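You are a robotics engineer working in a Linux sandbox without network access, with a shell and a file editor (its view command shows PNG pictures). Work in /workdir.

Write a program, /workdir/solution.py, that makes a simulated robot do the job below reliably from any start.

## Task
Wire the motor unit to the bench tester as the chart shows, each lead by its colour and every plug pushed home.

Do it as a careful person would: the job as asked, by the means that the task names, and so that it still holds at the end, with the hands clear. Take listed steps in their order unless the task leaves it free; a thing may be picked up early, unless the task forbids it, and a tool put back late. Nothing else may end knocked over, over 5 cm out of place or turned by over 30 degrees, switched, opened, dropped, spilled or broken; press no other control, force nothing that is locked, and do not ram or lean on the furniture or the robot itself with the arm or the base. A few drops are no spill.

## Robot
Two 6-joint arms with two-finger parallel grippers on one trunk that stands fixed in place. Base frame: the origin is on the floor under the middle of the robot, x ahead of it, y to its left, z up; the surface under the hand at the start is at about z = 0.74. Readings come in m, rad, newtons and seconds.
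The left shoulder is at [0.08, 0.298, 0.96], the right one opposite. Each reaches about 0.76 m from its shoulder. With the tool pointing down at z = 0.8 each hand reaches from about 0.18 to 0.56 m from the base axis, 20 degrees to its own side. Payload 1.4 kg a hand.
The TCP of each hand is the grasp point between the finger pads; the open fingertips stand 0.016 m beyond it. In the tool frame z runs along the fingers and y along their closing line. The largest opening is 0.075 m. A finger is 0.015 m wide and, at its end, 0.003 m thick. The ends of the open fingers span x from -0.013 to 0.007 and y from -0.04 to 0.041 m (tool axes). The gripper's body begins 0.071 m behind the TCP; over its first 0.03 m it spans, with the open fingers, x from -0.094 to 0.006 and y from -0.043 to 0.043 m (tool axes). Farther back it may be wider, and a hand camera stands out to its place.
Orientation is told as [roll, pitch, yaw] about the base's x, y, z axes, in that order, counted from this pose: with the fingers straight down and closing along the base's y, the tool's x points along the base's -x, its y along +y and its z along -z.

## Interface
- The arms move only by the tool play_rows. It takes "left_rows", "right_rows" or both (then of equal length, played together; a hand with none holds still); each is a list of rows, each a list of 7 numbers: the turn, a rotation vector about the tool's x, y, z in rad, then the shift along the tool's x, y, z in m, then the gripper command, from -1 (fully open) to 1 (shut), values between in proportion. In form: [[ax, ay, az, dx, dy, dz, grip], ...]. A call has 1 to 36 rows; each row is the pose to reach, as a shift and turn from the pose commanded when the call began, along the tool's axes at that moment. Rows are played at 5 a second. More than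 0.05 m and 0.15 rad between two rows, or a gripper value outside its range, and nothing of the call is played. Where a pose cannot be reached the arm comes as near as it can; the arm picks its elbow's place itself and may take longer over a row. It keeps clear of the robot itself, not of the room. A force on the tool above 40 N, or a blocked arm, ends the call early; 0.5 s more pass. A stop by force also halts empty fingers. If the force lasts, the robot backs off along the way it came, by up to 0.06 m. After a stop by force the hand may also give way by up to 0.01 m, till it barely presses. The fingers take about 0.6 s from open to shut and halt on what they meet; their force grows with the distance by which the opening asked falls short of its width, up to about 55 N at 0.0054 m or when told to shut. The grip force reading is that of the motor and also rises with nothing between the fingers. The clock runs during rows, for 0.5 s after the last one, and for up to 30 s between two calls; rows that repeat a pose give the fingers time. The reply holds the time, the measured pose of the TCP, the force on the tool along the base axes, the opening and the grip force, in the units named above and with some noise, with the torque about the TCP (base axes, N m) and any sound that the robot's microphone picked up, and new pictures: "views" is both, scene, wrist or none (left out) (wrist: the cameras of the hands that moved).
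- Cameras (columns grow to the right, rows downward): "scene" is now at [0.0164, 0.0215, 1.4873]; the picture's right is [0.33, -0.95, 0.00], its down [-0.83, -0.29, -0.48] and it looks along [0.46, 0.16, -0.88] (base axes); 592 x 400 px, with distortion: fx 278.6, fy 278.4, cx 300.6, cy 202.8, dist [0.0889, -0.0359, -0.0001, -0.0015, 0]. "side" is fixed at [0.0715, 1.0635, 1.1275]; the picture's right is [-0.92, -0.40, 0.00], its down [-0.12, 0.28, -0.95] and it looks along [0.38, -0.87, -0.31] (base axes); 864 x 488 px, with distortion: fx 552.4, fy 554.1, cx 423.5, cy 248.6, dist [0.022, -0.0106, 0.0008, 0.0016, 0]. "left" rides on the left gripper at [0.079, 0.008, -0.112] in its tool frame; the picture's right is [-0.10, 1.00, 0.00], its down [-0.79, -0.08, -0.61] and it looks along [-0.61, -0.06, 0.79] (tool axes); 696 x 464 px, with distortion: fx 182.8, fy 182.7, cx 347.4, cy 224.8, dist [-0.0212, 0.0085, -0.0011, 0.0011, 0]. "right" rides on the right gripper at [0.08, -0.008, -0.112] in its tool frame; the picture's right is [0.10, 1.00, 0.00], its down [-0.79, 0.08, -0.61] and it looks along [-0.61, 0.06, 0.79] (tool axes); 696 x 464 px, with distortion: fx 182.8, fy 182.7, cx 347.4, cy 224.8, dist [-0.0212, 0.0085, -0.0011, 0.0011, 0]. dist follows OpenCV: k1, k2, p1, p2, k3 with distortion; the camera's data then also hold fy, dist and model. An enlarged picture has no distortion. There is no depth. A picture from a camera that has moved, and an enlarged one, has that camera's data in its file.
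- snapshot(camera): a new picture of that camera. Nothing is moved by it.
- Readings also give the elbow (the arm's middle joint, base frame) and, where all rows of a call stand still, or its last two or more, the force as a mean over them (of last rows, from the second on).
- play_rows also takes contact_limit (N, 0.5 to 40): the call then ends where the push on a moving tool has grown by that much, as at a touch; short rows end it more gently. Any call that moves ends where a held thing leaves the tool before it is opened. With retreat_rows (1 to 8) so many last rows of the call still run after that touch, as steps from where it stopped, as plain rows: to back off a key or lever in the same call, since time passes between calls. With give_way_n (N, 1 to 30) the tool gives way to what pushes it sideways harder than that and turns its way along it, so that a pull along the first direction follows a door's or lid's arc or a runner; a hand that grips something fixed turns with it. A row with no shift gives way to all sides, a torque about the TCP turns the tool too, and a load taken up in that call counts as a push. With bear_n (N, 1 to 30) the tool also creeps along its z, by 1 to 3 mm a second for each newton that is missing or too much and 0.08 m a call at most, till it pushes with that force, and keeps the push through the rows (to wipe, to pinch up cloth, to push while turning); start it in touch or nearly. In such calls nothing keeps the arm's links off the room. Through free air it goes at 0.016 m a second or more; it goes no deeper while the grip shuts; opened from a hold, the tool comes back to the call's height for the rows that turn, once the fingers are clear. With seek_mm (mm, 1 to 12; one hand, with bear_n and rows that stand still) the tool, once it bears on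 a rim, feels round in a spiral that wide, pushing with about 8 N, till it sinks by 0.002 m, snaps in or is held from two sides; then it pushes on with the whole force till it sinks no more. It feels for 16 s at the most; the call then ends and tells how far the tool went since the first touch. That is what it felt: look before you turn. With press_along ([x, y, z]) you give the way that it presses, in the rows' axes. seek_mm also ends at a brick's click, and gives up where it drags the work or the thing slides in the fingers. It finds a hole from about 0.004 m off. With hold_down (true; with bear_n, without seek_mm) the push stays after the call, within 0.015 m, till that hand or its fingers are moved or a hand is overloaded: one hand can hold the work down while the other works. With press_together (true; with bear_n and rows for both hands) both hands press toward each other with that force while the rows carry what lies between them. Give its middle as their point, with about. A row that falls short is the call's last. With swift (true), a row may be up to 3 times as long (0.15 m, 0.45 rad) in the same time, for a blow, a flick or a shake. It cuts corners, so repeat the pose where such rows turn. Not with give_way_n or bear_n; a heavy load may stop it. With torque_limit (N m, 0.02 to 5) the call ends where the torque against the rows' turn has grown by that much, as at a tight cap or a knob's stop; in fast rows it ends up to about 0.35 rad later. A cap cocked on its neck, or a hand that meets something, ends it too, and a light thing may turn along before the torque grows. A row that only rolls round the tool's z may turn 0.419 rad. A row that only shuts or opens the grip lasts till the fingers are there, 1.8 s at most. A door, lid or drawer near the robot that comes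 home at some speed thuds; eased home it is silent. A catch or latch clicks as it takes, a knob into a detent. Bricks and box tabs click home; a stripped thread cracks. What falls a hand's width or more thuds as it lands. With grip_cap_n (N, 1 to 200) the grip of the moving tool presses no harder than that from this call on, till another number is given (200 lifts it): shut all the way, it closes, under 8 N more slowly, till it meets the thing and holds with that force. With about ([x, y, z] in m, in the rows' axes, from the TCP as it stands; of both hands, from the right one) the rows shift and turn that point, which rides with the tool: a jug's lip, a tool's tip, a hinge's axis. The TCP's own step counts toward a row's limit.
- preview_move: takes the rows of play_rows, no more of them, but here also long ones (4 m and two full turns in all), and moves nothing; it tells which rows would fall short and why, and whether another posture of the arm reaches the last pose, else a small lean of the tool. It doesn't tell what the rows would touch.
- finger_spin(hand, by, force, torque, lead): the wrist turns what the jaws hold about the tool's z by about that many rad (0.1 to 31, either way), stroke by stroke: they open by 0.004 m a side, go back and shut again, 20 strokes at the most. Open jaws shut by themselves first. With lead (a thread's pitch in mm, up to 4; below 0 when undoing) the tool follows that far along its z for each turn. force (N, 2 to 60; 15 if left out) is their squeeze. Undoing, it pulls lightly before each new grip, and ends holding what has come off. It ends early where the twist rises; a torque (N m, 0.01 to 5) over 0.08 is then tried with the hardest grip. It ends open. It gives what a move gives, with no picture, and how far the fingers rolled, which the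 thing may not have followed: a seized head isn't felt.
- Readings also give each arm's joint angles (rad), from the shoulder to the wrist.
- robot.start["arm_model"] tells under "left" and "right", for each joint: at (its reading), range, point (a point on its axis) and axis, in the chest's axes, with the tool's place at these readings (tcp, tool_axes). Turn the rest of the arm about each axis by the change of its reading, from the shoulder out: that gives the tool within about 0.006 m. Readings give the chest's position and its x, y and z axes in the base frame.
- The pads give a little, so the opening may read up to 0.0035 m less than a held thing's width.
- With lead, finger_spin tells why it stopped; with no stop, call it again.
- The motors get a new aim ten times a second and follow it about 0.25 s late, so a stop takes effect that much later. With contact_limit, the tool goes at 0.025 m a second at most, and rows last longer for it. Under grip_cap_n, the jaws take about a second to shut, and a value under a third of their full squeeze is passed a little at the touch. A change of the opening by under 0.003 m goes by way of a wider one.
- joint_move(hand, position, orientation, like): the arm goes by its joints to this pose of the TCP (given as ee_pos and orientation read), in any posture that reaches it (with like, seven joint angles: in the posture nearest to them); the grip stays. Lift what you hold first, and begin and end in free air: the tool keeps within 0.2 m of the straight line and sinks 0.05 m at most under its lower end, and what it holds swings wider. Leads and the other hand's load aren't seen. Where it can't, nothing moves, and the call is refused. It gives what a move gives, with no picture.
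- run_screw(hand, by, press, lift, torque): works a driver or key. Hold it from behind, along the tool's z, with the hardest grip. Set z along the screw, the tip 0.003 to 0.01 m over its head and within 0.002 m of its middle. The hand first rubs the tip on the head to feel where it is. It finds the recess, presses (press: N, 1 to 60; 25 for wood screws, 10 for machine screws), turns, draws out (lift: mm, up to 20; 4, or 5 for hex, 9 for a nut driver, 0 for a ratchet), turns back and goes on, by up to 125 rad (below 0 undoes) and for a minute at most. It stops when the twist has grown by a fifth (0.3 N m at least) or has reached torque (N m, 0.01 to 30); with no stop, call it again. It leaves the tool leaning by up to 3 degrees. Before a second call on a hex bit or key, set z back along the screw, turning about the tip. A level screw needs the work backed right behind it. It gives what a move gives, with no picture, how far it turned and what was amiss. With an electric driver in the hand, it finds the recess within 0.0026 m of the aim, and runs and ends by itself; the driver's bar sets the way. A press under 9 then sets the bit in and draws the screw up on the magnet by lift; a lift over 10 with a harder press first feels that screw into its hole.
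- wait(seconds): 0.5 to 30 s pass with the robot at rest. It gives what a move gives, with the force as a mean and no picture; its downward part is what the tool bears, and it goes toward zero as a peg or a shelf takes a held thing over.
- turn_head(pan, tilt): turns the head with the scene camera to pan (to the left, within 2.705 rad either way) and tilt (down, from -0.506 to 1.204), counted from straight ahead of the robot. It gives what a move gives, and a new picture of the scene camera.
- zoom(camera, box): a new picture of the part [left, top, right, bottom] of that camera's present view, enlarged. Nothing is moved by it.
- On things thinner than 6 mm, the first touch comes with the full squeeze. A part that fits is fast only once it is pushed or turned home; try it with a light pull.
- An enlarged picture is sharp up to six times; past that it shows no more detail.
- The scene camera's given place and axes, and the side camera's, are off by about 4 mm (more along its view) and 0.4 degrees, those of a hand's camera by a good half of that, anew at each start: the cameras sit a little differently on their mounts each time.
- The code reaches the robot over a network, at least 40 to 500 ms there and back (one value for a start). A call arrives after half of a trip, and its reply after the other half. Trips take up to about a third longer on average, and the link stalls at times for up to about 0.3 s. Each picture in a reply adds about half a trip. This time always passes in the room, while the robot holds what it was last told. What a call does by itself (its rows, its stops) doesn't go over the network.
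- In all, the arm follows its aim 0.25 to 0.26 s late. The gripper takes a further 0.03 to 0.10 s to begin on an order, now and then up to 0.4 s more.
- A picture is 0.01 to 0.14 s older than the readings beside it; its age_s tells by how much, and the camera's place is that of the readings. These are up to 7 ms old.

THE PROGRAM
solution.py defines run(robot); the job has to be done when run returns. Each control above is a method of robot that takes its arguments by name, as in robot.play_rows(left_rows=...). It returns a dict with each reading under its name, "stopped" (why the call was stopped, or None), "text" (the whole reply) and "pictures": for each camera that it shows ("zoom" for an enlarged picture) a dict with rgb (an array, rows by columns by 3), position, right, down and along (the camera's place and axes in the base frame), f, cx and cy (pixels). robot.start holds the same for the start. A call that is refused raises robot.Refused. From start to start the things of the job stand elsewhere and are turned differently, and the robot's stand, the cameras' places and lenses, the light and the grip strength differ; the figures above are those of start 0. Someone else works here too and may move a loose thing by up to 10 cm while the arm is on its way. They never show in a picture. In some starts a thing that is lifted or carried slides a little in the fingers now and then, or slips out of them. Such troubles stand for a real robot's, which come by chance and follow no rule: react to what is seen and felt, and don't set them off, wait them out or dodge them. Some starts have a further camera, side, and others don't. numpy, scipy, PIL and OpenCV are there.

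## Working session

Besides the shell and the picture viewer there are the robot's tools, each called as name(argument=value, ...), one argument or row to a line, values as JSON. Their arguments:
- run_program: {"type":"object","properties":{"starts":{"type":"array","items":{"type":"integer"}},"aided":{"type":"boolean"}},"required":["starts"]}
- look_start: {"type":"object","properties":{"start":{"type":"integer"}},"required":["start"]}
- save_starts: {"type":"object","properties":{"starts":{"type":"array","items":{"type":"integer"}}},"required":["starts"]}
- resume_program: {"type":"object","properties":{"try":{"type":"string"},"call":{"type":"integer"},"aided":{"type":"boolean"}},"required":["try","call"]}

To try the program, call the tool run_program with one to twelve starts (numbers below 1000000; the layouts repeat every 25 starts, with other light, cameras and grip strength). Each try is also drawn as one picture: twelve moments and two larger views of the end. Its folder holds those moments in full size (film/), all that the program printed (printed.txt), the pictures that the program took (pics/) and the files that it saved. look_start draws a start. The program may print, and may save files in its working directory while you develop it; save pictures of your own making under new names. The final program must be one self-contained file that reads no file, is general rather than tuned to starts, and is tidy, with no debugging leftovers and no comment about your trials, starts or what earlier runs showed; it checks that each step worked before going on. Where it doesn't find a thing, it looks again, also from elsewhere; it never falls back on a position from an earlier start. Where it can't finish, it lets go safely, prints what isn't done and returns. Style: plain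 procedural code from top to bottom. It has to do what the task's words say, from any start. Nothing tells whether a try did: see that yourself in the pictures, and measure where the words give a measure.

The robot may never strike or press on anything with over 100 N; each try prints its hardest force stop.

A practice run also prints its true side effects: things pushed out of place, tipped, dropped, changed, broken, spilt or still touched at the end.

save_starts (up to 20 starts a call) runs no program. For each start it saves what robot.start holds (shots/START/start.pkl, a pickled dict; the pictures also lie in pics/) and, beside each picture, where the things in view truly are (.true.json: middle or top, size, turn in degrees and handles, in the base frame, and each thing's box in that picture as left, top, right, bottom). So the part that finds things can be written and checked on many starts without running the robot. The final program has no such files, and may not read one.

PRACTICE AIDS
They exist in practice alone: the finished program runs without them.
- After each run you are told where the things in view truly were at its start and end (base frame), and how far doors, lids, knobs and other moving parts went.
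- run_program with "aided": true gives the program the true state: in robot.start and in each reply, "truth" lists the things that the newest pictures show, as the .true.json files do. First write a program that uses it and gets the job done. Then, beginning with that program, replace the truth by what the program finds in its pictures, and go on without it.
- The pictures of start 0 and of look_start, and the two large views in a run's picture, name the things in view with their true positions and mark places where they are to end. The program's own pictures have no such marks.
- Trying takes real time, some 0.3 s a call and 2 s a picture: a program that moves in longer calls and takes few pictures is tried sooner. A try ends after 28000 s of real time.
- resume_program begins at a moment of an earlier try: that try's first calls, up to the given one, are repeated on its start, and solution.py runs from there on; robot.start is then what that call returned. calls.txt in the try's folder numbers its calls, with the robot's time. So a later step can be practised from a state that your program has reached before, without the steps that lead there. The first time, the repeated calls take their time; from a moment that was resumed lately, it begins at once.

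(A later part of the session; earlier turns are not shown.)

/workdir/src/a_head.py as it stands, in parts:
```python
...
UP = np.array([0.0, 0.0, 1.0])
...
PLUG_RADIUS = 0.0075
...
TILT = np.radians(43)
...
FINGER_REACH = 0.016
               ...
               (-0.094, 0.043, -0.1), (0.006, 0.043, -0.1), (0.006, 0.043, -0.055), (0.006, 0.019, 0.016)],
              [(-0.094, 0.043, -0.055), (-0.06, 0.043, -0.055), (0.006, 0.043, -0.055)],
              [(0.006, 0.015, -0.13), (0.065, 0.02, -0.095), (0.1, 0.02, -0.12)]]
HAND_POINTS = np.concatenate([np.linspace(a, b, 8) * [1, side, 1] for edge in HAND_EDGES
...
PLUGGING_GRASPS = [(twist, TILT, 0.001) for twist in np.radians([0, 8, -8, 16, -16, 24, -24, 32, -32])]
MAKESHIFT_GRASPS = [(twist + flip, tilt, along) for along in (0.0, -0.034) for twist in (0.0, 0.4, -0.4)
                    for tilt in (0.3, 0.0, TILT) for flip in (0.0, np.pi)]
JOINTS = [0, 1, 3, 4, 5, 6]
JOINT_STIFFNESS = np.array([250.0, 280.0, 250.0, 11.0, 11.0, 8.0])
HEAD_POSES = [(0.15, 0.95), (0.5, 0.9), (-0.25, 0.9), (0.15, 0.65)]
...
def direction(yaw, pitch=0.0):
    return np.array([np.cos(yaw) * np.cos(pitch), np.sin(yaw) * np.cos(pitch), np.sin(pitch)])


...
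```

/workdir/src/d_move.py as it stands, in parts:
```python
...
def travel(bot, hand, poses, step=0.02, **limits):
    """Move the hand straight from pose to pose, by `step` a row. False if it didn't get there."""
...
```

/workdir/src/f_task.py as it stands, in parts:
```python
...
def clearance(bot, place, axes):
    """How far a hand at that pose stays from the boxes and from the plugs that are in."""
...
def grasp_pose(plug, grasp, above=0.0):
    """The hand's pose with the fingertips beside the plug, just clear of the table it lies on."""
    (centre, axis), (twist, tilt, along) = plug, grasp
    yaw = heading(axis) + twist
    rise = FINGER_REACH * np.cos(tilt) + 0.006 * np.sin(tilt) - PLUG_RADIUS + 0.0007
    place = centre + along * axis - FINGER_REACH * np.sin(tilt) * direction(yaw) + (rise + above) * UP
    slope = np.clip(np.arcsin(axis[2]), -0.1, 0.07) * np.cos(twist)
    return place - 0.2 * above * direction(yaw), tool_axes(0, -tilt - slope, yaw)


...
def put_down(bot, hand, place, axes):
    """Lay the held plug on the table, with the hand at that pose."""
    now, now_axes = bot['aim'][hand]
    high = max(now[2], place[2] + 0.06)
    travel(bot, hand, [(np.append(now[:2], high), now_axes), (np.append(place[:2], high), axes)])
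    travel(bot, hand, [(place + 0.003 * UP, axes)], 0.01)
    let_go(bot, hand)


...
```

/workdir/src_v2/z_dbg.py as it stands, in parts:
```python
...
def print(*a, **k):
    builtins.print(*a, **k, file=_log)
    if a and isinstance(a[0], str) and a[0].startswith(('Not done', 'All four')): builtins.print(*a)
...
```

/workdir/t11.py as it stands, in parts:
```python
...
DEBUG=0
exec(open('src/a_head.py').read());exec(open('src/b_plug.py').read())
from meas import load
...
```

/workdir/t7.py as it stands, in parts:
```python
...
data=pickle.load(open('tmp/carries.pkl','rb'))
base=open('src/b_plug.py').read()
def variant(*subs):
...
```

run_program(
  starts=[119,100,123,124,117,121,127,130,131,139,141,144],
)

```text
start 119: the program ran to its end; ended at 362 s after 244 calls; force stops 0; side effects: none; picture: runs/019_start119/film.png
truly, at the start (base frame, m): red lead middle [0.404, 0.17, 0.743]; red plug middle [0.433, 0.543, 0.747], turned -28.0 degrees; red plug middle [0.433, -0.203, 0.747], turned -152.0 degrees; blue lead middle [0.289, 0.183, 0.743]; blue plug middle [0.327, 0.556, 0.747], turned -29.0 degrees; blue plug middle [0.309, -0.191, 0.747], turned -153.0 degrees; yellow lead middle [0.45, 0.17, 0.743]; yellow plug middle [0.479, 0.543, 0.747], turned -28.0 degrees; yellow plug middle [0.479, -0.203, 0.747], turned -152.0 degrees; green lead middle [0.358, 0.17, 0.743]; green plug middle [0.387, 0.543, 0.747], turned -28.0 degrees; green plug middle [0.387, -0.203, 0.747], turned -152.0 degrees
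truly, at the end (base frame, m): red lead middle [0.389, 0.187, 0.754]; red plug middle [0.502, 0.482, 0.782], turned -90.0 degrees; red plug middle [0.502, -0.094, 0.782], turned -90.0 degrees; blue lead middle [0.34, 0.191, 0.755]; blue plug middle [0.501, 0.434, 0.782], turned -89.0 degrees; blue plug middle [0.502, 0.002, 0.782], turned -90.0 degrees; yellow lead middle [0.377, 0.12, 0.754]; yellow plug middle [0.502, 0.386, 0.782], turned -90.0 degrees; yellow plug middle [0.502, -0.142, 0.782], turned -90.0 degrees; green lead middle [0.329, 0.147, 0.753]; green plug middle [0.502, 0.338, 0.782], turned -90.0 degrees; green plug middle [0.502, -0.046, 0.782], turned -89.0 degrees; outlet guard middle [0.355, 0.77, 0.77], turned -90.0 degrees
All four leads are wired as the chart shows.

start 100: the program ran to its end; ended at 392 s after 233 calls; force stops 0; side effects: none; picture: runs/019_start100/film.png
truly, at the start (base frame, m): red lead middle [0.404, 0.22, 0.743]; red plug middle [0.433, 0.593, 0.747], turned -28.0 degrees; red plug middle [0.433, -0.153, 0.747], turned -152.0 degrees; blue lead middle [0.304, 0.255, 0.743]; blue plug middle [0.341, 0.627, 0.747], turned -29.0 degrees; blue plug middle [0.325, -0.119, 0.747], turned -152.0 degrees; yellow lead middle [0.45, 0.22, 0.743]; yellow plug middle [0.479, 0.593, 0.747], turned -28.0 degrees; yellow plug middle [0.479, -0.153, 0.747], turned -152.0 degrees; green lead middle [0.324, 0.19, 0.743]; green plug middle [0.372, 0.562, 0.747], turned -31.0 degrees; green plug middle [0.336, -0.184, 0.747], turned -155.0 degrees
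truly, at the end (base frame, m): red lead middle [0.387, 0.238, 0.754]; red plug middle [0.502, 0.532, 0.782], turned -90.0 degrees; red plug middle [0.502, -0.044, 0.782], turned -90.0 degrees; blue lead middle [0.342, 0.241, 0.754]; blue plug middle [0.502, 0.484, 0.782], turned -90.0 degrees; blue plug middle [0.502, 0.052, 0.782], turned -90.0 degrees; yellow lead middle [0.375, 0.167, 0.753]; yellow plug middle [0.502, 0.436, 0.782], turned -90.0 degrees; yellow plug middle [0.502, -0.092, 0.782], turned -89.0 degrees; green lead middle [0.325, 0.19, 0.753]; green plug middle [0.502, 0.388, 0.782], turned -90.0 degrees; green plug middle [0.502, 0.004, 0.782], turned -90.0 degrees; outlet guard middle [0.355, 0.82, 0.77], turned -90.0 degrees
All four leads are wired as the chart shows.

start 123: the program ran to its end; ended at 475 s after 256 calls; force stops 0; side effects: none; picture: runs/019_start123/film.png
truly, at the start (base frame, m): red lead middle [0.354, 0.17, 0.743]; red plug middle [0.383, 0.543, 0.747], turned -28.0 degrees; red plug middle [0.383, -0.203, 0.747], turned -152.0 degrees; blue lead middle [0.245, 0.153, 0.743]; blue plug middle [0.269, 0.526, 0.747], turned -27.0 degrees; blue plug middle [0.279, -0.22, 0.747], turned -151.0 degrees; yellow lead middle [0.4, 0.17, 0.743]; yellow plug middle [0.429, 0.543, 0.747], turned -28.0 degrees; yellow plug middle [0.429, -0.203, 0.747], turned -152.0 degrees; green lead middle [0.308, 0.17, 0.743]; green plug middle [0.337, 0.543, 0.747], turned -28.0 degrees; green plug middle [0.337, -0.203, 0.747], turned -152.0 degrees
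truly, at the end (base frame, m): red lead middle [0.34, 0.188, 0.753]; red plug middle [0.451, 0.482, 0.782], turned -90.0 degrees; red plug middle [0.452, -0.094, 0.782], turned -90.0 degrees; blue lead middle [0.29, 0.201, 0.755]; blue plug middle [0.452, 0.434, 0.782], turned -90.0 degrees; blue plug middle [0.452, 0.002, 0.782], turned -91.0 degrees; yellow lead middle [0.331, 0.11, 0.753]; yellow plug middle [0.451, 0.386, 0.782], turned -90.0 degrees; yellow plug middle [0.452, -0.142, 0.782], turned -89.0 degrees; green lead middle [0.283, 0.156, 0.752]; green plug middle [0.451, 0.338, 0.782], turned -91.0 degrees; green plug middle [0.452, -0.046, 0.782], turned -90.0 degrees; outlet guard middle [0.305, 0.77, 0.77], turned -90.0 degrees; new impeller middle [0.43, 0.74, 0.752], turned -80.0 degrees
All four leads are wired as the chart shows.

start 124: the program ran to its end; ended at 455 s after 230 calls; force stops 0; side effects: none; picture: runs/019_start124/film.png
truly, at the start (base frame, m): red lead middle [0.404, 0.12, 0.743]; red plug middle [0.433, 0.493, 0.747], turned -28.0 degrees; red plug middle [0.433, -0.253, 0.747], turned -152.0 degrees; blue lead middle [0.296, 0.113, 0.743]; blue plug middle [0.327, 0.486, 0.747], turned -28.0 degrees; blue plug middle [0.324, -0.26, 0.747], turned -152.0 degrees; yellow lead middle [0.45, 0.12, 0.743]; yellow plug middle [0.479, 0.493, 0.747], turned -28.0 degrees; yellow plug middle [0.479, -0.253, 0.747], turned -152.0 degrees; green lead middle [0.358, 0.12, 0.743]; green plug middle [0.387, 0.493, 0.747], turned -28.0 degrees; green plug middle [0.387, -0.253, 0.747], turned -152.0 degrees
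truly, at the end (base frame, m): red lead middle [0.39, 0.138, 0.754]; red plug middle [0.502, 0.432, 0.782], turned -90.0 degrees; red plug middle [0.502, -0.144, 0.782], turned -90.0 degrees; blue lead middle [0.341, 0.142, 0.754]; blue plug middle [0.502, 0.384, 0.782], turned -90.0 degrees; blue plug middle [0.502, -0.048, 0.782], turned -90.0 degrees; yellow lead middle [0.378, 0.066, 0.753]; yellow plug middle [0.502, 0.336, 0.782], turned -90.0 degrees; yellow plug middle [0.502, -0.192, 0.782], turned -89.0 degrees; green lead middle [0.331, 0.123, 0.753]; green plug middle [0.502, 0.288, 0.782], turned -91.0 degrees; green plug middle [0.502, -0.096, 0.782], turned -90.0 degrees; outlet guard middle [0.355, 0.72, 0.77], turned -90.0 degrees
All four leads are wired as the chart shows.

start 117: the program ran to its end; ended at 344 s after 220 calls; force stops 0; side effects: none; picture: runs/019_start117/film.png
truly, at the start (base frame, m): red lead middle [0.465, 0.018, 0.743]; red plug middle [0.543, 0.351, 0.748], turned -68.0 degrees; red plug middle [0.48, -0.359, 0.747], turned -166.0 degrees; blue lead middle [0.346, 0.009, 0.743]; blue plug middle [0.365, 0.383, 0.747], turned -26.0 degrees; blue plug middle [0.386, -0.364, 0.747], turned -150.0 degrees; yellow lead middle [0.506, 0.002, 0.743]; yellow plug middle [0.53, 0.376, 0.747], turned -27.0 degrees; yellow plug middle [0.54, -0.371, 0.747], turned -151.0 degrees; green lead middle [0.43, 0.1, 0.743]; green plug middle [0.524, 0.461, 0.747], turned -25.0 degrees; green plug middle [0.415, -0.271, 0.747], turned -164.0 degrees
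truly, at the end (base frame, m): red lead middle [0.428, 0.032, 0.754]; red plug middle [0.552, 0.332, 0.782], turned -90.0 degrees; red plug middle [0.552, -0.244, 0.782], turned -90.0 degrees; blue lead middle [0.388, 0.042, 0.755]; blue plug middle [0.552, 0.284, 0.782], turned -90.0 degrees; blue plug middle [0.552, -0.148, 0.782], turned -90.0 degrees; yellow lead middle [0.506, -0.002, 0.748]; yellow plug middle [0.552, 0.236, 0.782], turned -91.0 degrees; yellow plug middle [0.537, -0.349, 0.747], turned -151.0 degrees; green lead middle [0.402, 0.015, 0.754]; green plug middle [0.552, 0.188, 0.782], turned -92.0 degrees; green plug middle [0.551, -0.197, 0.782], turned -89.0 degrees; outlet guard middle [0.405, 0.62, 0.77], turned -90.0 degrees
Not done: the yellow plug is not home in socket 4 from the left of the tester

start 121: the program ran to its end; ended at 378 s after 266 calls; force stops 1, the hardest at 40 N; side effects: none; picture: runs/019_start121/film.png
truly, at the start (base frame, m): red lead middle [0.391, 0.287, 0.743]; red plug middle [0.479, 0.648, 0.747], turned -36.0 degrees; red plug middle [0.353, -0.081, 0.747], turned -161.0 degrees; blue lead middle [0.246, 0.169, 0.743]; blue plug middle [0.273, 0.543, 0.747], turned -28.0 degrees; blue plug middle [0.277, -0.204, 0.747], turned -152.0 degrees; yellow lead middle [0.402, 0.152, 0.743]; yellow plug middle [0.397, 0.525, 0.747], turned -23.0 degrees; yellow plug middle [0.457, -0.216, 0.747], turned -147.0 degrees; green lead middle [0.317, 0.205, 0.743]; green plug middle [0.33, 0.579, 0.747], turned -26.0 degrees; green plug middle [0.363, -0.166, 0.747], turned -150.0 degrees
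truly, at the end (base frame, m): red lead middle [0.338, 0.255, 0.752]; red plug middle [0.451, 0.532, 0.781], turned -92.0 degrees; red plug middle [0.452, -0.044, 0.782], turned -90.0 degrees; blue lead middle [0.289, 0.248, 0.755]; blue plug middle [0.452, 0.484, 0.782], turned -90.0 degrees; blue plug middle [0.452, 0.052, 0.782], turned -90.0 degrees; yellow lead middle [0.335, 0.164, 0.754]; yellow plug middle [0.452, 0.436, 0.782], turned -90.0 degrees; yellow plug middle [0.452, -0.092, 0.782], turned -90.0 degrees; green lead middle [0.277, 0.2, 0.753]; green plug middle [0.452, 0.388, 0.782], turned -90.0 degrees; green plug middle [0.452, 0.004, 0.782], turned -90.0 degrees; outlet guard middle [0.305, 0.82, 0.77], turned -90.0 degrees
All four leads are wired as the chart shows.

start 127: the program ran to its end; ended at 441 s after 279 calls; force stops 0; side effects: none; picture: runs/019_start127/film.png
truly, at the start (base frame, m): red lead middle [0.354, 0.17, 0.743]; red plug middle [0.383, 0.543, 0.747], turned -28.0 degrees; red plug middle [0.383, -0.203, 0.747], turned -152.0 degrees; blue lead middle [0.218, 0.189, 0.743]; blue plug middle [0.25, 0.563, 0.747], turned -28.0 degrees; blue plug middle [0.245, -0.184, 0.747], turned -152.0 degrees; yellow lead middle [0.4, 0.17, 0.743]; yellow plug middle [0.429, 0.543, 0.747], turned -28.0 degrees; yellow plug middle [0.429, -0.203, 0.747], turned -152.0 degrees; green lead middle [0.277, 0.155, 0.743]; green plug middle [0.306, 0.529, 0.747], turned -28.0 degrees; green plug middle [0.308, -0.218, 0.747], turned -152.0 degrees
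truly, at the end (base frame, m): red lead middle [0.339, 0.188, 0.754]; red plug middle [0.452, 0.482, 0.782], turned -90.0 degrees; red plug middle [0.452, -0.094, 0.782], turned -90.0 degrees; blue lead middle [0.292, 0.191, 0.754]; blue plug middle [0.452, 0.434, 0.782], turned -90.0 degrees; blue plug middle [0.452, 0.002, 0.782], turned -90.0 degrees; yellow lead middle [0.327, 0.12, 0.753]; yellow plug middle [0.452, 0.386, 0.782], turned -90.0 degrees; yellow plug middle [0.452, -0.142, 0.782], turned -89.0 degrees; green lead middle [0.275, 0.146, 0.752]; green plug middle [0.452, 0.338, 0.782], turned -91.0 degrees; green plug middle [0.452, -0.046, 0.782], turned -90.0 degrees; outlet guard middle [0.305, 0.77, 0.77], turned -90.0 degrees; new impeller middle [0.43, 0.74, 0.752], turned -80.0 degrees
All four leads are wired as the chart shows.

start 130: the program ran to its end; ended at 412 s after 262 calls; force stops 0; side effects: none; picture: runs/019_start130/film.png
truly, at the start (base frame, m): red lead middle [0.454, 0.02, 0.743]; red plug middle [0.483, 0.393, 0.747], turned -28.0 degrees; red plug middle [0.483, -0.353, 0.747], turned -152.0 degrees; blue lead middle [0.352, -0.04, 0.743]; blue plug middle [0.36, 0.334, 0.747], turned -25.0 degrees; blue plug middle [0.401, -0.411, 0.747], turned -149.0 degrees; yellow lead middle [0.5, 0.02, 0.743]; yellow plug middle [0.529, 0.393, 0.747], turned -28.0 degrees; yellow plug middle [0.529, -0.354, 0.747], turned -152.0 degrees; green lead middle [0.394, 0.044, 0.743]; green plug middle [0.422, 0.417, 0.747], turned -28.0 degrees; green plug middle [0.424, -0.329, 0.747], turned -152.0 degrees; outlet guard middle [0.405, 0.62, 0.77], turned -90.0 degrees; new impeller middle [0.53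, 0.59, 0.752], turned -80.0 degrees
truly, at the end (base frame, m): red lead middle [0.441, 0.038, 0.753]; red plug middle [0.552, 0.332, 0.782], turned -90.0 degrees; red plug middle [0.552, -0.244, 0.782], turned -90.0 degrees; blue lead middle [0.39, 0.043, 0.755]; blue plug middle [0.551, 0.284, 0.782], turned -90.0 degrees; blue plug middle [0.552, -0.148, 0.782], turned -90.0 degrees; yellow lead middle [0.43, -0.034, 0.753]; yellow plug middle [0.552, 0.236, 0.782], turned -90.0 degrees; yellow plug middle [0.552, -0.292, 0.782], turned -90.0 degrees; green lead middle [0.379, 0.007, 0.753]; green plug middle [0.551, 0.188, 0.782], turned -91.0 degrees; green plug middle [0.55, -0.196, 0.782], turned -90.0 degrees; outlet guard middle [0.405, 0.62, 0.77], turned -90.0 degrees
All four leads are wired as the chart shows.

start 131: the program ran to its end; ended at 429 s after 263 calls; force stops 0; side effects: none; picture: runs/019_start131/film.png
truly, at the start (base frame, m): red lead middle [0.328, 0.109, 0.743]; red plug middle [0.353, 0.483, 0.747], turned -27.0 degrees; red plug middle [0.359, -0.264, 0.747], turned -152.0 degrees; blue lead middle [0.231, 0.197, 0.743]; blue plug middle [0.25, 0.571, 0.747], turned -26.0 degrees; blue plug middle [0.271, -0.176, 0.747], turned -150.0 degrees; yellow lead middle [0.399, 0.187, 0.743]; yellow plug middle [0.431, 0.56, 0.747], turned -28.0 degrees; yellow plug middle [0.426, -0.186, 0.747], turned -152.0 degrees; green lead middle [0.31, 0.169, 0.743]; green plug middle [0.337, 0.543, 0.747], turned -27.0 degrees; green plug middle [0.359, -0.197, 0.747], turned -140.0 degrees
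truly, at the end (base frame, m): red lead middle [0.336, 0.187, 0.754]; red plug middle [0.452, 0.482, 0.782], turned -90.0 degrees; red plug middle [0.452, -0.094, 0.782], turned -90.0 degrees; blue lead middle [0.291, 0.196, 0.753]; blue plug middle [0.452, 0.434, 0.782], turned -90.0 degrees; blue plug middle [0.452, 0.002, 0.782], turned -91.0 degrees; yellow lead middle [0.326, 0.117, 0.753]; yellow plug middle [0.452, 0.386, 0.782], turned -91.0 degrees; yellow plug middle [0.452, -0.142, 0.782], turned -89.0 degrees; green lead middle [0.276, 0.158, 0.753]; green plug middle [0.452, 0.338, 0.782], turned -90.0 degrees; green plug middle [0.452, -0.046, 0.782], turned -90.0 degrees; outlet guard middle [0.305, 0.77, 0.77], turned -90.0 degrees; new impeller middle [0.43, 0.74, 0.752], turned -80.0 degrees
All four leads are wired as the chart shows.

start 139: the program ran to its end; ended at 448 s after 284 calls; force stops 0; side effects: none; picture: runs/019_start139/film.png
truly, at the start (base frame, m): red lead middle [0.354, 0.22, 0.743]; red plug middle [0.383, 0.593, 0.747], turned -28.0 degrees; red plug middle [0.383, -0.153, 0.747], turned -152.0 degrees; blue lead middle [0.224, 0.238, 0.743]; blue plug middle [0.249, 0.612, 0.747], turned -27.0 degrees; blue plug middle [0.257, -0.135, 0.747], turned -151.0 degrees; yellow lead middle [0.4, 0.22, 0.743]; yellow plug middle [0.429, 0.593, 0.747], turned -28.0 degrees; yellow plug middle [0.429, -0.153, 0.747], turned -152.0 degrees; green lead middle [0.296, 0.231, 0.743]; green plug middle [0.331, 0.604, 0.747], turned -29.0 degrees; green plug middle [0.32, -0.143, 0.747], turned -153.0 degrees; outlet guard middle [0.305, 0.82, 0.77], turned -90.0 degrees; new impeller middle [0.43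, 0.79, 0.752], turned -80.0 degrees
truly, at the end (base frame, m): red lead middle [0.339, 0.237, 0.754]; red plug middle [0.452, 0.532, 0.782], turned -90.0 degrees; red plug middle [0.452, -0.044, 0.782], turned -89.0 degrees; blue lead middle [0.291, 0.242, 0.754]; blue plug middle [0.452, 0.484, 0.782], turned -90.0 degrees; blue plug middle [0.451, 0.052, 0.782], turned -90.0 degrees; yellow lead middle [0.327, 0.168, 0.753]; yellow plug middle [0.452, 0.436, 0.782], turned -90.0 degrees; yellow plug middle [0.452, -0.092, 0.782], turned -89.0 degrees; green lead middle [0.276, 0.195, 0.753]; green plug middle [0.452, 0.388, 0.782], turned -90.0 degrees; green plug middle [0.452, 0.004, 0.782], turned -89.0 degrees; outlet guard middle [0.305, 0.82, 0.77], turned -90.0 degrees
All four leads are wired as the chart shows.

start 141: the program ran to its end; ended at 371 s after 240 calls; force stops 0; side effects: none; picture: runs/019_start141/film.png
truly, at the start (base frame, m): red lead middle [0.354, 0.07, 0.743]; red plug middle [0.383, 0.443, 0.747], turned -28.0 degrees; red plug middle [0.383, -0.303, 0.747], turned -152.0 degrees; blue lead middle [0.221, 0.025, 0.743]; blue plug middle [0.253, 0.398, 0.747], turned -28.0 degrees; blue plug middle [0.248, -0.348, 0.747], turned -152.0 degrees; yellow lead middle [0.415, 0.11, 0.743]; yellow plug middle [0.459, 0.482, 0.747], turned -30.0 degrees; yellow plug middle [0.428, -0.264, 0.747], turned -154.0 degrees; green lead middle [0.308, 0.07, 0.743]; green plug middle [0.337, 0.443, 0.747], turned -28.0 degrees; green plug middle [0.337, -0.303, 0.747], turned -152.0 degrees
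truly, at the end (base frame, m): red lead middle [0.343, 0.087, 0.754]; red plug middle [0.452, 0.382, 0.782], turned -90.0 degrees; red plug middle [0.452, -0.194, 0.782], turned -90.0 degrees; blue lead middle [0.292, 0.09, 0.755]; blue plug middle [0.451, 0.334, 0.782], turned -90.0 degrees; blue plug middle [0.451, -0.098, 0.782], turned -90.0 degrees; yellow lead middle [0.329, 0.018, 0.753]; yellow plug middle [0.452, 0.286, 0.782], turned -91.0 degrees; yellow plug middle [0.452, -0.242, 0.782], turned -90.0 degrees; green lead middle [0.279, 0.052, 0.753]; green plug middle [0.452, 0.238, 0.782], turned -91.0 degrees; green plug middle [0.451, -0.146, 0.782], turned -89.0 degrees; outlet guard middle [0.305, 0.67, 0.77], turned -90.0 degrees; new impeller middle [0.43, 0.64, 0.752], turned -80.0 degrees
All four leads are wired as the chart shows.

start 144: the program ran to its end; ended at 388 s after 234 calls; force stops 0; side effects: none; picture: runs/019_start144/film.png
truly, at the start (base frame, m): red lead middle [0.404, 0.17, 0.743]; red plug middle [0.433, 0.543, 0.747], turned -28.0 degrees; red plug middle [0.433, -0.203, 0.747], turned -152.0 degrees; blue lead middle [0.289, 0.183, 0.743]; blue plug middle [0.327, 0.556, 0.747], turned -29.0 degrees; blue plug middle [0.309, -0.191, 0.747], turned -153.0 degrees; yellow lead middle [0.45, 0.17, 0.743]; yellow plug middle [0.479, 0.543, 0.747], turned -28.0 degrees; yellow plug middle [0.479, -0.203, 0.747], turned -152.0 degrees; green lead middle [0.358, 0.17, 0.743]; green plug middle [0.387, 0.543, 0.747], turned -28.0 degrees; green plug middle [0.387, -0.203, 0.747], turned -152.0 degrees
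truly, at the end (base frame, m): red lead middle [0.387, 0.187, 0.754]; red plug middle [0.502, 0.482, 0.782], turned -90.0 degrees; red plug middle [0.502, -0.094, 0.782], turned -90.0 degrees; blue lead middle [0.341, 0.193, 0.754]; blue plug middle [0.502, 0.434, 0.782], turned -90.0 degrees; blue plug middle [0.502, 0.002, 0.782], turned -90.0 degrees; yellow lead middle [0.379, 0.117, 0.753]; yellow plug middle [0.502, 0.386, 0.782], turned -90.0 degrees; yellow plug middle [0.502, -0.142, 0.782], turned -91.0 degrees; green lead middle [0.331, 0.172, 0.753]; green plug middle [0.501, 0.338, 0.782], turned -92.0 degrees; green plug middle [0.502, -0.046, 0.782], turned -90.0 degrees; outlet guard middle [0.355, 0.77, 0.77], turned -90.0 degrees
All four leads are wired as the chart shows.
```

```bash
cd /workdir; python3 summ.py 019; sed -n '/found tester yellow/,$p' runs/019_start117/log.txt | cut -c1-330 | head -14; echo; grep -B14 -A12 "passed its limit" runs/019_start121/log.txt | cut -c1-200
```

```text
019_start100 Tb4 Mb4 Tg4(131s room*1) Mg4 My4 Mr4 Tr5 <Ty 318s CLEAR w0.0024> Ty4 | min 0.4 OK
019_start117 <Mb 9s stopped*1> Tb4 Mb1(67s room*1 NOSNAP) <Mb 84s stopped*1> Mb5 Mg4 Tg4 <My 213s Fz10> My4 <Mr 255s stopped*1> Mr3(273s fit0.55) Tr4 <Ty 338s CLEAR> <Ty 338s CLEAR> <Ty 338s CLEAR> <Ty 338s CLEAR> <Ty 338s CLEAR> <Ty 338s CLEAR> <Ty 338s CLEAR> <Ty 338s CLEAR> <Ty 338s CLEAR> <Ty 338s CLEAR> <Ty 338s CLEAR> <Ty 338s CLEAR> <Ty 338s CLEAR> <Ty 338s CLEAR> <Ty 338s CLEAR> <Ty 338s CLEAR> <Ty 338s CLEAR> <Ty 338s CLEAR> <Ty 338s CLEAR> <Ty 338s CLEAR> <Ty 338s CLEAR> <Ty 338s CLEAR> <Ty 338s CLEAR> <Ty 338s CLEAR> | min 0.1 low plug is not home in socket 4 from the left of the tester
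019_start119 <Tb 22s rehover> Tb7 Mb5 Mg6 Tg4 My4 Mr5 Tr4 <Ty 298s CLEAR w0.0024> Ty4 | min 0.2 OK
019_start121 <Tb 22s CLEAR> Mb4 Tb4 Mg5 Tg4 Mr5 My2(249s stopped*1 room*2 NOSNAP) My5 Tr3 Ty3 | min -0.5 OK
019_start123 <Mb 9s stopped*1> <Tb 33s CLEAR> Mb4 Tb6 Mg4 Tg4 My3 Mr3 Tr4 <Ty 390s CLEAR w0.0018> <Ty 423s Fz11> Ty5 | min -0.6 OK
019_start124 Tb5 Mb4 Mg5 Tg4 My4 Mr5 Tr4 <Ty 371s CLEAR w0.0026> Ty4 | min 0.1 OK
019_start127 <Tb 25s CLEAR> Mb4 Tb4 <Tg 142s Fz10> Mg4 Tg11(186s MISS fit0.51) My5 Mr4 Tr4 <Ty 369s CLEAR w0.0023> Ty4 | min 0.0 OK
019_start130 Tb7 Mb4 <Tg 112s Fz10> Mg4 Tg13(154s MISS) My7 Mr4 Tr5 <Ty 343s CLEAR w0.0016> Ty4 | min -0.4 OK
019_start131 <Tb 28s CLEAR> Mb4 Tb4 Mg5 Tg5 My4 Mr4 Tr4 <Ty 352s CLEAR w0.0023> Ty5 | min 0.1 OK
019_start139 <Tb 26s CLEAR rehover> Mb4 <Tb 88s CLEAR> Tb4 Mg5 Tg4 My3 Mr4 Tr4 <Ty 375s CLEAR w0.002> Ty4 | min 0.1 OK
019_start141 <Mb 9s stopped*1> <Tb 24s stopped*1> Tb4 Mb4 <Mg 94s Fz12> Mg4 Tg8 My5 Mr4 Tr4 <Ty 305s CLEAR w0.0024> Ty4 | min -0.5 OK
019_start144 Tb4 Mb5 Mg6(128s room*2 fit0.52) Tg4 My4 Mr5 Tr4 <Ty 317s CLEAR w0.0021> Ty4 | min 0.0 OK
  #203 found tester yellow [ 0.5339 -0.3592  0.7475] -61.0 clutter 0.0
=== 338 s tester yellow try 1  right
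  gaps [0. 0. 0. 0. 0. 0. 0. 0. 0.]
=== 338 s tester yellow try 1 None right
  gaps [0. 0. 0. 0. 0. 0. 0. 0. 0.]
=== 338 s tester yellow try 1 None left
  gaps [0. 0. 0. 0. 0. 0. 0. 0. 0.]
  #204 found tester yellow [ 0.5339 -0.3591  0.7475] -61.0 clutter 0.0
=== 338 s tester yellow try 2  right
  gaps [0. 0. 0. 0. 0. 0. 0. 0. 0.]
=== 338 s tester yellow try 2 None right
  gaps [0. 0. 0. 0. 0. 0. 0. 0. 0.]
=== 338 s tester yellow try 2 None left
  gaps [0. 0. 0. 0. 0. 0. 0. 0. 0.]

  grasp [  5.1  -1.9 -23.1] [66.  0.] fit 0.8 F [-0.9, -1.2, 2.8]
  #174   grasp [-3.9  3.1 -5.3] [64.9  0. ] fit 0.81 F [-2.6, -1.8, 5.4]
  #176   grasp [-4.6  2.8 -3.5] [64.2  0.1] fit 0.83 F [-1.5, -2.3, 4.3]
  #178   grasp [-3.6  2.3 -1.3] [65.6  0. ] fit 0.8 F [0.8, 1.0, 5.5]
  width 0.0128 52.1 [-0.6, -1.0, 3.6]
=== 249 s motor unit yellow try 1 carry
  #181       face 78 of 97 270
      held [ 4.  -0.1  7.8] [-45.3  -0. ] fit 0.8 F [-3.3, -1.9, 1.6]
    tip [-26.6  -0.3   1.6] [0.4 0.2]
    room 0.0010864102130784834
  #183       face 70 of 86 270
      held [ 4.2 -0.   7.4] [-45.3  -0.1] fit 0.82 F [-3.8, -0.1, 1.9]
    tip [-10.   -0.9   1.6] [-0.1  0.3]
    room 0.0006620753418317118
  ! 186 play_rows stopped in row 7 (left hand): the force on the tool passed its limit at 40 N (the readings are from after the stop); the commanded pose is now the measured one
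  #190 found motor unit yellow [0.38   0.511  0.7475] 39.0 clutter 0.0
=== 266 s motor unit yellow try 2  left
  grasp is left [0.   0.75 0.  ]
  #194   hover [5.2 6.4 0.7] 0.0
  #197   tips [0. 0. 0.] [-0.1  0.4 -1.6]
  grasp [  2.9   1.  -22.6] [38.8  0.3] fit 0.88 F [-2.2, -1.4, 0.9]
  #199   grasp [ 1.1  0.3 -0.4] [38.7  0.2] fit 0.83 F [-4.3, -1.9, 6.0]
  width 0.0126 51.9 [0.1, -0.5, 3.5]
=== 278 s motor unit yellow try 2 carry
  #202       face 65 of 86 270
      held [-1.7 -0.2 14.3] [-46.8   0.3] fit 0.81 F [-3.8, -1.4, 0.1]
    tip [-23.9   0.5  -2. ] [ 0.1 -0.9]
```

```bash
cd /workdir && python3 - <<'EOF'
def sub(path, old, new):
    s=open(path).read()
    assert s.count(old)==1, (path, old, s.count(old))
    open(path,'w').write(s.replace(old,new))
D='src/d_move.py'; F='src/f_task.py'; A='src/a_head.py'; B='src/b_plug.py'
sub(F,"place - 0.2 * above * direction(yaw)","place - 0.27 * tilt * above * direction(yaw)")
sub(F,"    travel(bot, hand, [(place + 0.003 * UP, axes)], 0.01)\n","    travel(bot, hand, [(place + 0.003 * UP, axes)], 0.005, contact_limit=12)\n")
EOF
cat kin.py | head -60; cat > t8.py <<'EOF'
exec(open('dev.py').read())
DEBUG=0
face=(np.array([0.566,-0.22,0.782]),np.eye(3))
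box={'face':face,'height':0.112}
bot={'boxes':{'t':box},'jobs':[{'state':'home','box':box,'socket':k} for k in range(3)]}
fam=[(twist+flip,tilt,along) for along in (0,-0.034) for twist in (0,0.4,-0.4,0.8,-0.8) for tilt in (0.3,0,TILT,-0.3) for flip in (0,np.pi)]
for c,yaw in (((0.5339,-0.3592),-61),((0.537,-0.349),-61),((0.529,-0.354),-62),((0.545,-0.345),-61),((0.54,-0.33),-61),((0.535,-0.30),-70),((0.545,-0.28),-85),((0.53,-0.28),-30)):
    plug=np.array([*c,0.7475]),direction(np.radians(yaw))
    g=[(round(1000*min(clearance(bot,*grasp_pose(plug,gr,a)) for a in (0,0.03,0.06))),tuple(np.round(gr,2).tolist())) for gr in fam]
    print(c,yaw,[x for x in sorted(g,reverse=True) if x[0]>=5][:12])
EOF
python3 t8.py
```

```text
from lib0 import *
from scipy.optimize import least_squares
IDX=[0,1,3,4,5,6]
def fk(m,q,chest=np.array([0,0,.96])):
    R=np.eye(3);t=np.zeros(3)
    for i in IDX:
        a=np.array(m['axis'][i]);p=np.array(m['point'][i])
        Ri=cv2.Rodrigues(a/np.linalg.norm(a)*(q[i]-m['at'][i]))[0]
        t=t+R@(p-Ri@p);R=R@Ri
    return R@m['tcp']+t+chest,R@np.array(m['tool_axes']).T
def ik(m,p,R,q0=None):
    rg=np.array(m['range'])[IDX]
    q0=np.array([0,.8,0,1.5,.5,1.57,0]) if q0 is None else np.array(q0)
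    def full(x):
        q=np.zeros(7);q[IDX]=x;return q
    def f(x):
        a,B=fk(m,full(x));return np.r_[a-p,0.2*Rot.from_matrix(B@R.T).as_rotvec()]
    s=least_squares(f,np.clip(q0[IDX],rg[:,0]+1e-3,rg[:,1]-1e-3),bounds=(rg[:,0],rg[:,1]))
    return full(s.x),np.linalg.norm(s.fun),np.min(np.minimum(s.x-rg[:,0],rg[:,1]-s.x))
(0.5339, -0.3592) -61 [(26, (3.94, -0.3, 0.0)), (24, (2.34, 0.75, 0.0)), (24, (-0.8, -0.3, -0.03)), (23, (0.0, -0.3, 0.0)), (20, (-0.4, -0.3, 0.0)), (19, (3.94, -0.3, -0.03)), (19, (3.54, -0.3, -0.03)), (19, (-0.4, 0.0, 0.0)), (18, (-0.8, -0.3, 0.0)), (17, (3.54, 0.0, -0.03)), (17, (3.54, -0.3, 0.0)), (15, (3.94, 0.0, 0.0))]
(0.537, -0.349) -61 [(19, (-0.8, -0.3, -0.03)), (17, (3.94, -0.3, 0.0)), (17, (3.94, -0.3, -0.03)), (17, (-0.4, -0.3, 0.0)), (16, (3.54, -0.3, -0.03)), (14, (3.54, -0.3, 0.0)), (14, (2.34, 0.75, 0.0)), (13, (3.54, 0.0, -0.03)), (13, (0.0, -0.3, 0.0)), (13, (-0.4, 0.0, 0.0)), (12, (3.94, 0.0, 0.0)), (12, (0.8, 0.75, -0.03))]
(0.529, -0.354) -62 [(28, (-0.8, -0.3, -0.03)), (23, (3.94, -0.3, -0.03)), (23, (-0.4, -0.3, 0.0)), (22, (3.94, -0.3, 0.0)), (22, (3.54, -0.3, -0.03)), (21, (3.54, -0.3, 0.0)), (20, (0.0, -0.3, 0.0)), (19, (3.94, 0.0, 0.0)), (19, (2.34, 0.75, 0.0)), (19, (-0.4, 0.0, 0.0)), (18, (3.54, 0.0, -0.03)), (18, (0.8, 0.75, -0.03))]
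(0.545, -0.345) -61 [(13, (3.94, -0.3, -0.03)), (13, (-0.4, -0.3, 0.0)), (12, (3.54, -0.3, -0.03)), (12, (-0.8, -0.3, 0.0)), (11, (3.94, -0.3, 0.0)), (10, (2.34, 0.75, 0.0)), (10, (-0.8, -0.3, -0.03)), (8, (-0.4, 0.0, 0.0)), (7, (0.0, -0.3, 0.0)), (6, (3.54, 0.0, -0.03)), (5, (3.54, -0.3, 0.0)), (5, (0.8, 0.75, -0.03))]
(0.54, -0.33) -61 [(13, (3.54, -0.3, -0.03)), (12, (3.94, -0.3, 0.0)), (11, (3.94, -0.3, -0.03)), (10, (3.54, -0.3, 0.0)), (9, (0.8, 0.75, -0.03)), (8, (-0.8, -0.3, 0.0)), (6, (-0.8, -0.3, -0.03))]
(0.535, -0.3) -70 [(11, (3.94, -0.3, 0.0)), (11, (-0.8, -0.3, -0.03))]
(0.545, -0.28) -85 []
(0.53, -0.28) -30 [(28, (3.94, -0.3, -0.03)), (27, (0.8, 0.75, -0.03)), (20, (3.54, -0.3, -0.03)), (17, (0.4, 0.75, -0.03)), (13, (3.14, -0.3, -0.03)), (8, (2.34, 0.0, -0.03)), (8, (0.0, 0.75, -0.03)), (7, (3.94, -0.3, 0.0)), (7, (2.34, 0.3, -0.03)), (6, (-0.8, -0.3, -0.03))]
```

```bash
cd /workdir && python3 - <<'EOF'
def sub(path, old, new):
    s=open(path).read()
    assert s.count(old)==1, (path, old, s.count(old))
    open(path,'w').write(s.replace(old,new))
D='src/d_move.py'; F='src/f_task.py'; A='src/a_head.py'; B='src/b_plug.py'
sub(A,'''MAKESHIFT_GRASPS = [(twist + flip, tilt, along) for along in (0.0, -0.034) for twist in (0.0, 0.4, -0.4)
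                    for tilt in (0.3, 0.0, TILT) for flip in (0.0, np.pi)]
''','''MAKESHIFT_GRASPS = [(twist + flip, tilt, along)
                    for along, twists in ((0.0, (0.0, 0.4, -0.4)), (-0.034, (0.0, 0.4, -0.4, 0.8, -0.8)))
                    for twist in twists for tilt in (0.3, 0.0, TILT, -0.3) for flip in (0.0, np.pi)]
''')
sub(A,'''              [(-0.094, 0.043, -0.055), (-0.06, 0.043, -0.055), (0.006, 0.043, -0.055)],
''','''              [(-0.094, 0.0, -0.055), (-0.094, 0.043, -0.055), (-0.06, 0.043, -0.055), (0.006, 0.043, -0.055),
               (0.006, 0.0, -0.055), (0.006, 0.0, -0.1), (0.006, 0.043, -0.1)],
''')
sub(F,"rise = FINGER_REACH * np.cos(tilt) + 0.006 * np.sin(tilt) - PLUG_RADIUS + 0.0007","rise = FINGER_REACH * np.cos(tilt) + max(0.006 * np.sin(tilt), -0.012 * np.sin(tilt)) - PLUG_RADIUS + 0.0007")
EOF
python3 t8.py | cut -c1-250; ./build.sh; grep -n "zoom" runs/019_start117/calls.txt | sed -n '/^20[0-4]:/p'; sed -n 198,204p runs/019_start117/calls.txt
```

```text
(0.5339, -0.3592) -61 [(27, (3.94, -0.3, 0.0)), (27, (-0.8, -0.3, -0.03)), (24, (2.34, 0.75, 0.0)), (23, (3.94, -0.3, -0.03)), (23, (3.54, -0.3, -0.03)), (23, (0.0, -0.3, 0.0)), (23, (-0.4, -0.3, 0.0)), (22, (-0.8, -0.3, 0.0)), (19, (-0.4, 0.0, 0.0))
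(0.537, -0.349) -61 [(21, (3.94, -0.3, -0.03)), (20, (3.94, -0.3, 0.0)), (20, (3.54, -0.3, -0.03)), (19, (-0.4, -0.3, 0.0)), (19, (-0.8, -0.3, -0.03)), (18, (-0.8, -0.3, 0.0)), (14, (3.54, -0.3, 0.0)), (14, (2.34, 0.75, 0.0)), (13, (3.54, 0.0, -0.03)
(0.529, -0.354) -62 [(28, (-0.8, -0.3, -0.03)), (26, (3.94, -0.3, -0.03)), (26, (-0.4, -0.3, 0.0)), (25, (3.94, -0.3, 0.0)), (25, (3.54, -0.3, -0.03)), (21, (3.54, -0.3, 0.0)), (21, (-0.8, -0.3, 0.0)), (20, (0.0, -0.3, 0.0)), (19, (3.94, 0.0, 0.0)), 
(0.545, -0.345) -61 [(18, (3.94, -0.3, -0.03)), (17, (-0.8, -0.3, 0.0)), (16, (3.54, -0.3, -0.03)), (13, (-0.4, -0.3, 0.0)), (11, (3.94, -0.3, 0.0)), (10, (2.34, 0.75, 0.0)), (10, (-0.8, -0.3, -0.03)), (8, (-0.4, 0.0, 0.0)), (7, (0.0, -0.3, 0.0)), (6
(0.54, -0.33) -61 [(15, (3.94, -0.3, 0.0)), (15, (3.54, -0.3, -0.03)), (12, (3.94, -0.3, -0.03)), (10, (3.54, -0.3, 0.0)), (9, (0.8, 0.75, -0.03)), (8, (-0.8, -0.3, 0.0)), (6, (-0.8, -0.3, -0.03))]
(0.535, -0.3) -70 [(12, (3.94, -0.3, 0.0)), (11, (-0.8, -0.3, -0.03))]
(0.545, -0.28) -85 []
(0.53, -0.28) -30 [(27, (3.94, -0.3, -0.03)), (27, (0.8, 0.75, -0.03)), (20, (3.54, -0.3, -0.03)), (17, (0.4, 0.75, -0.03)), (13, (3.14, -0.3, -0.03)), (8, (2.34, 0.0, -0.03)), (8, (0.0, 0.75, -0.03)), (7, (3.94, -0.3, 0.0)), (7, (2.34, 0.3, -0.03)),
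1159 solution.py
203:203 338.2 s zoom
204:204 338.7 s zoom
198 327.6 s play_rows
199 330.4 s play_rows
200 331.9 s play_rows
201 333.6 s play_rows
202 338.1 s play_rows
203 338.2 s zoom
204 338.7 s zoom
```

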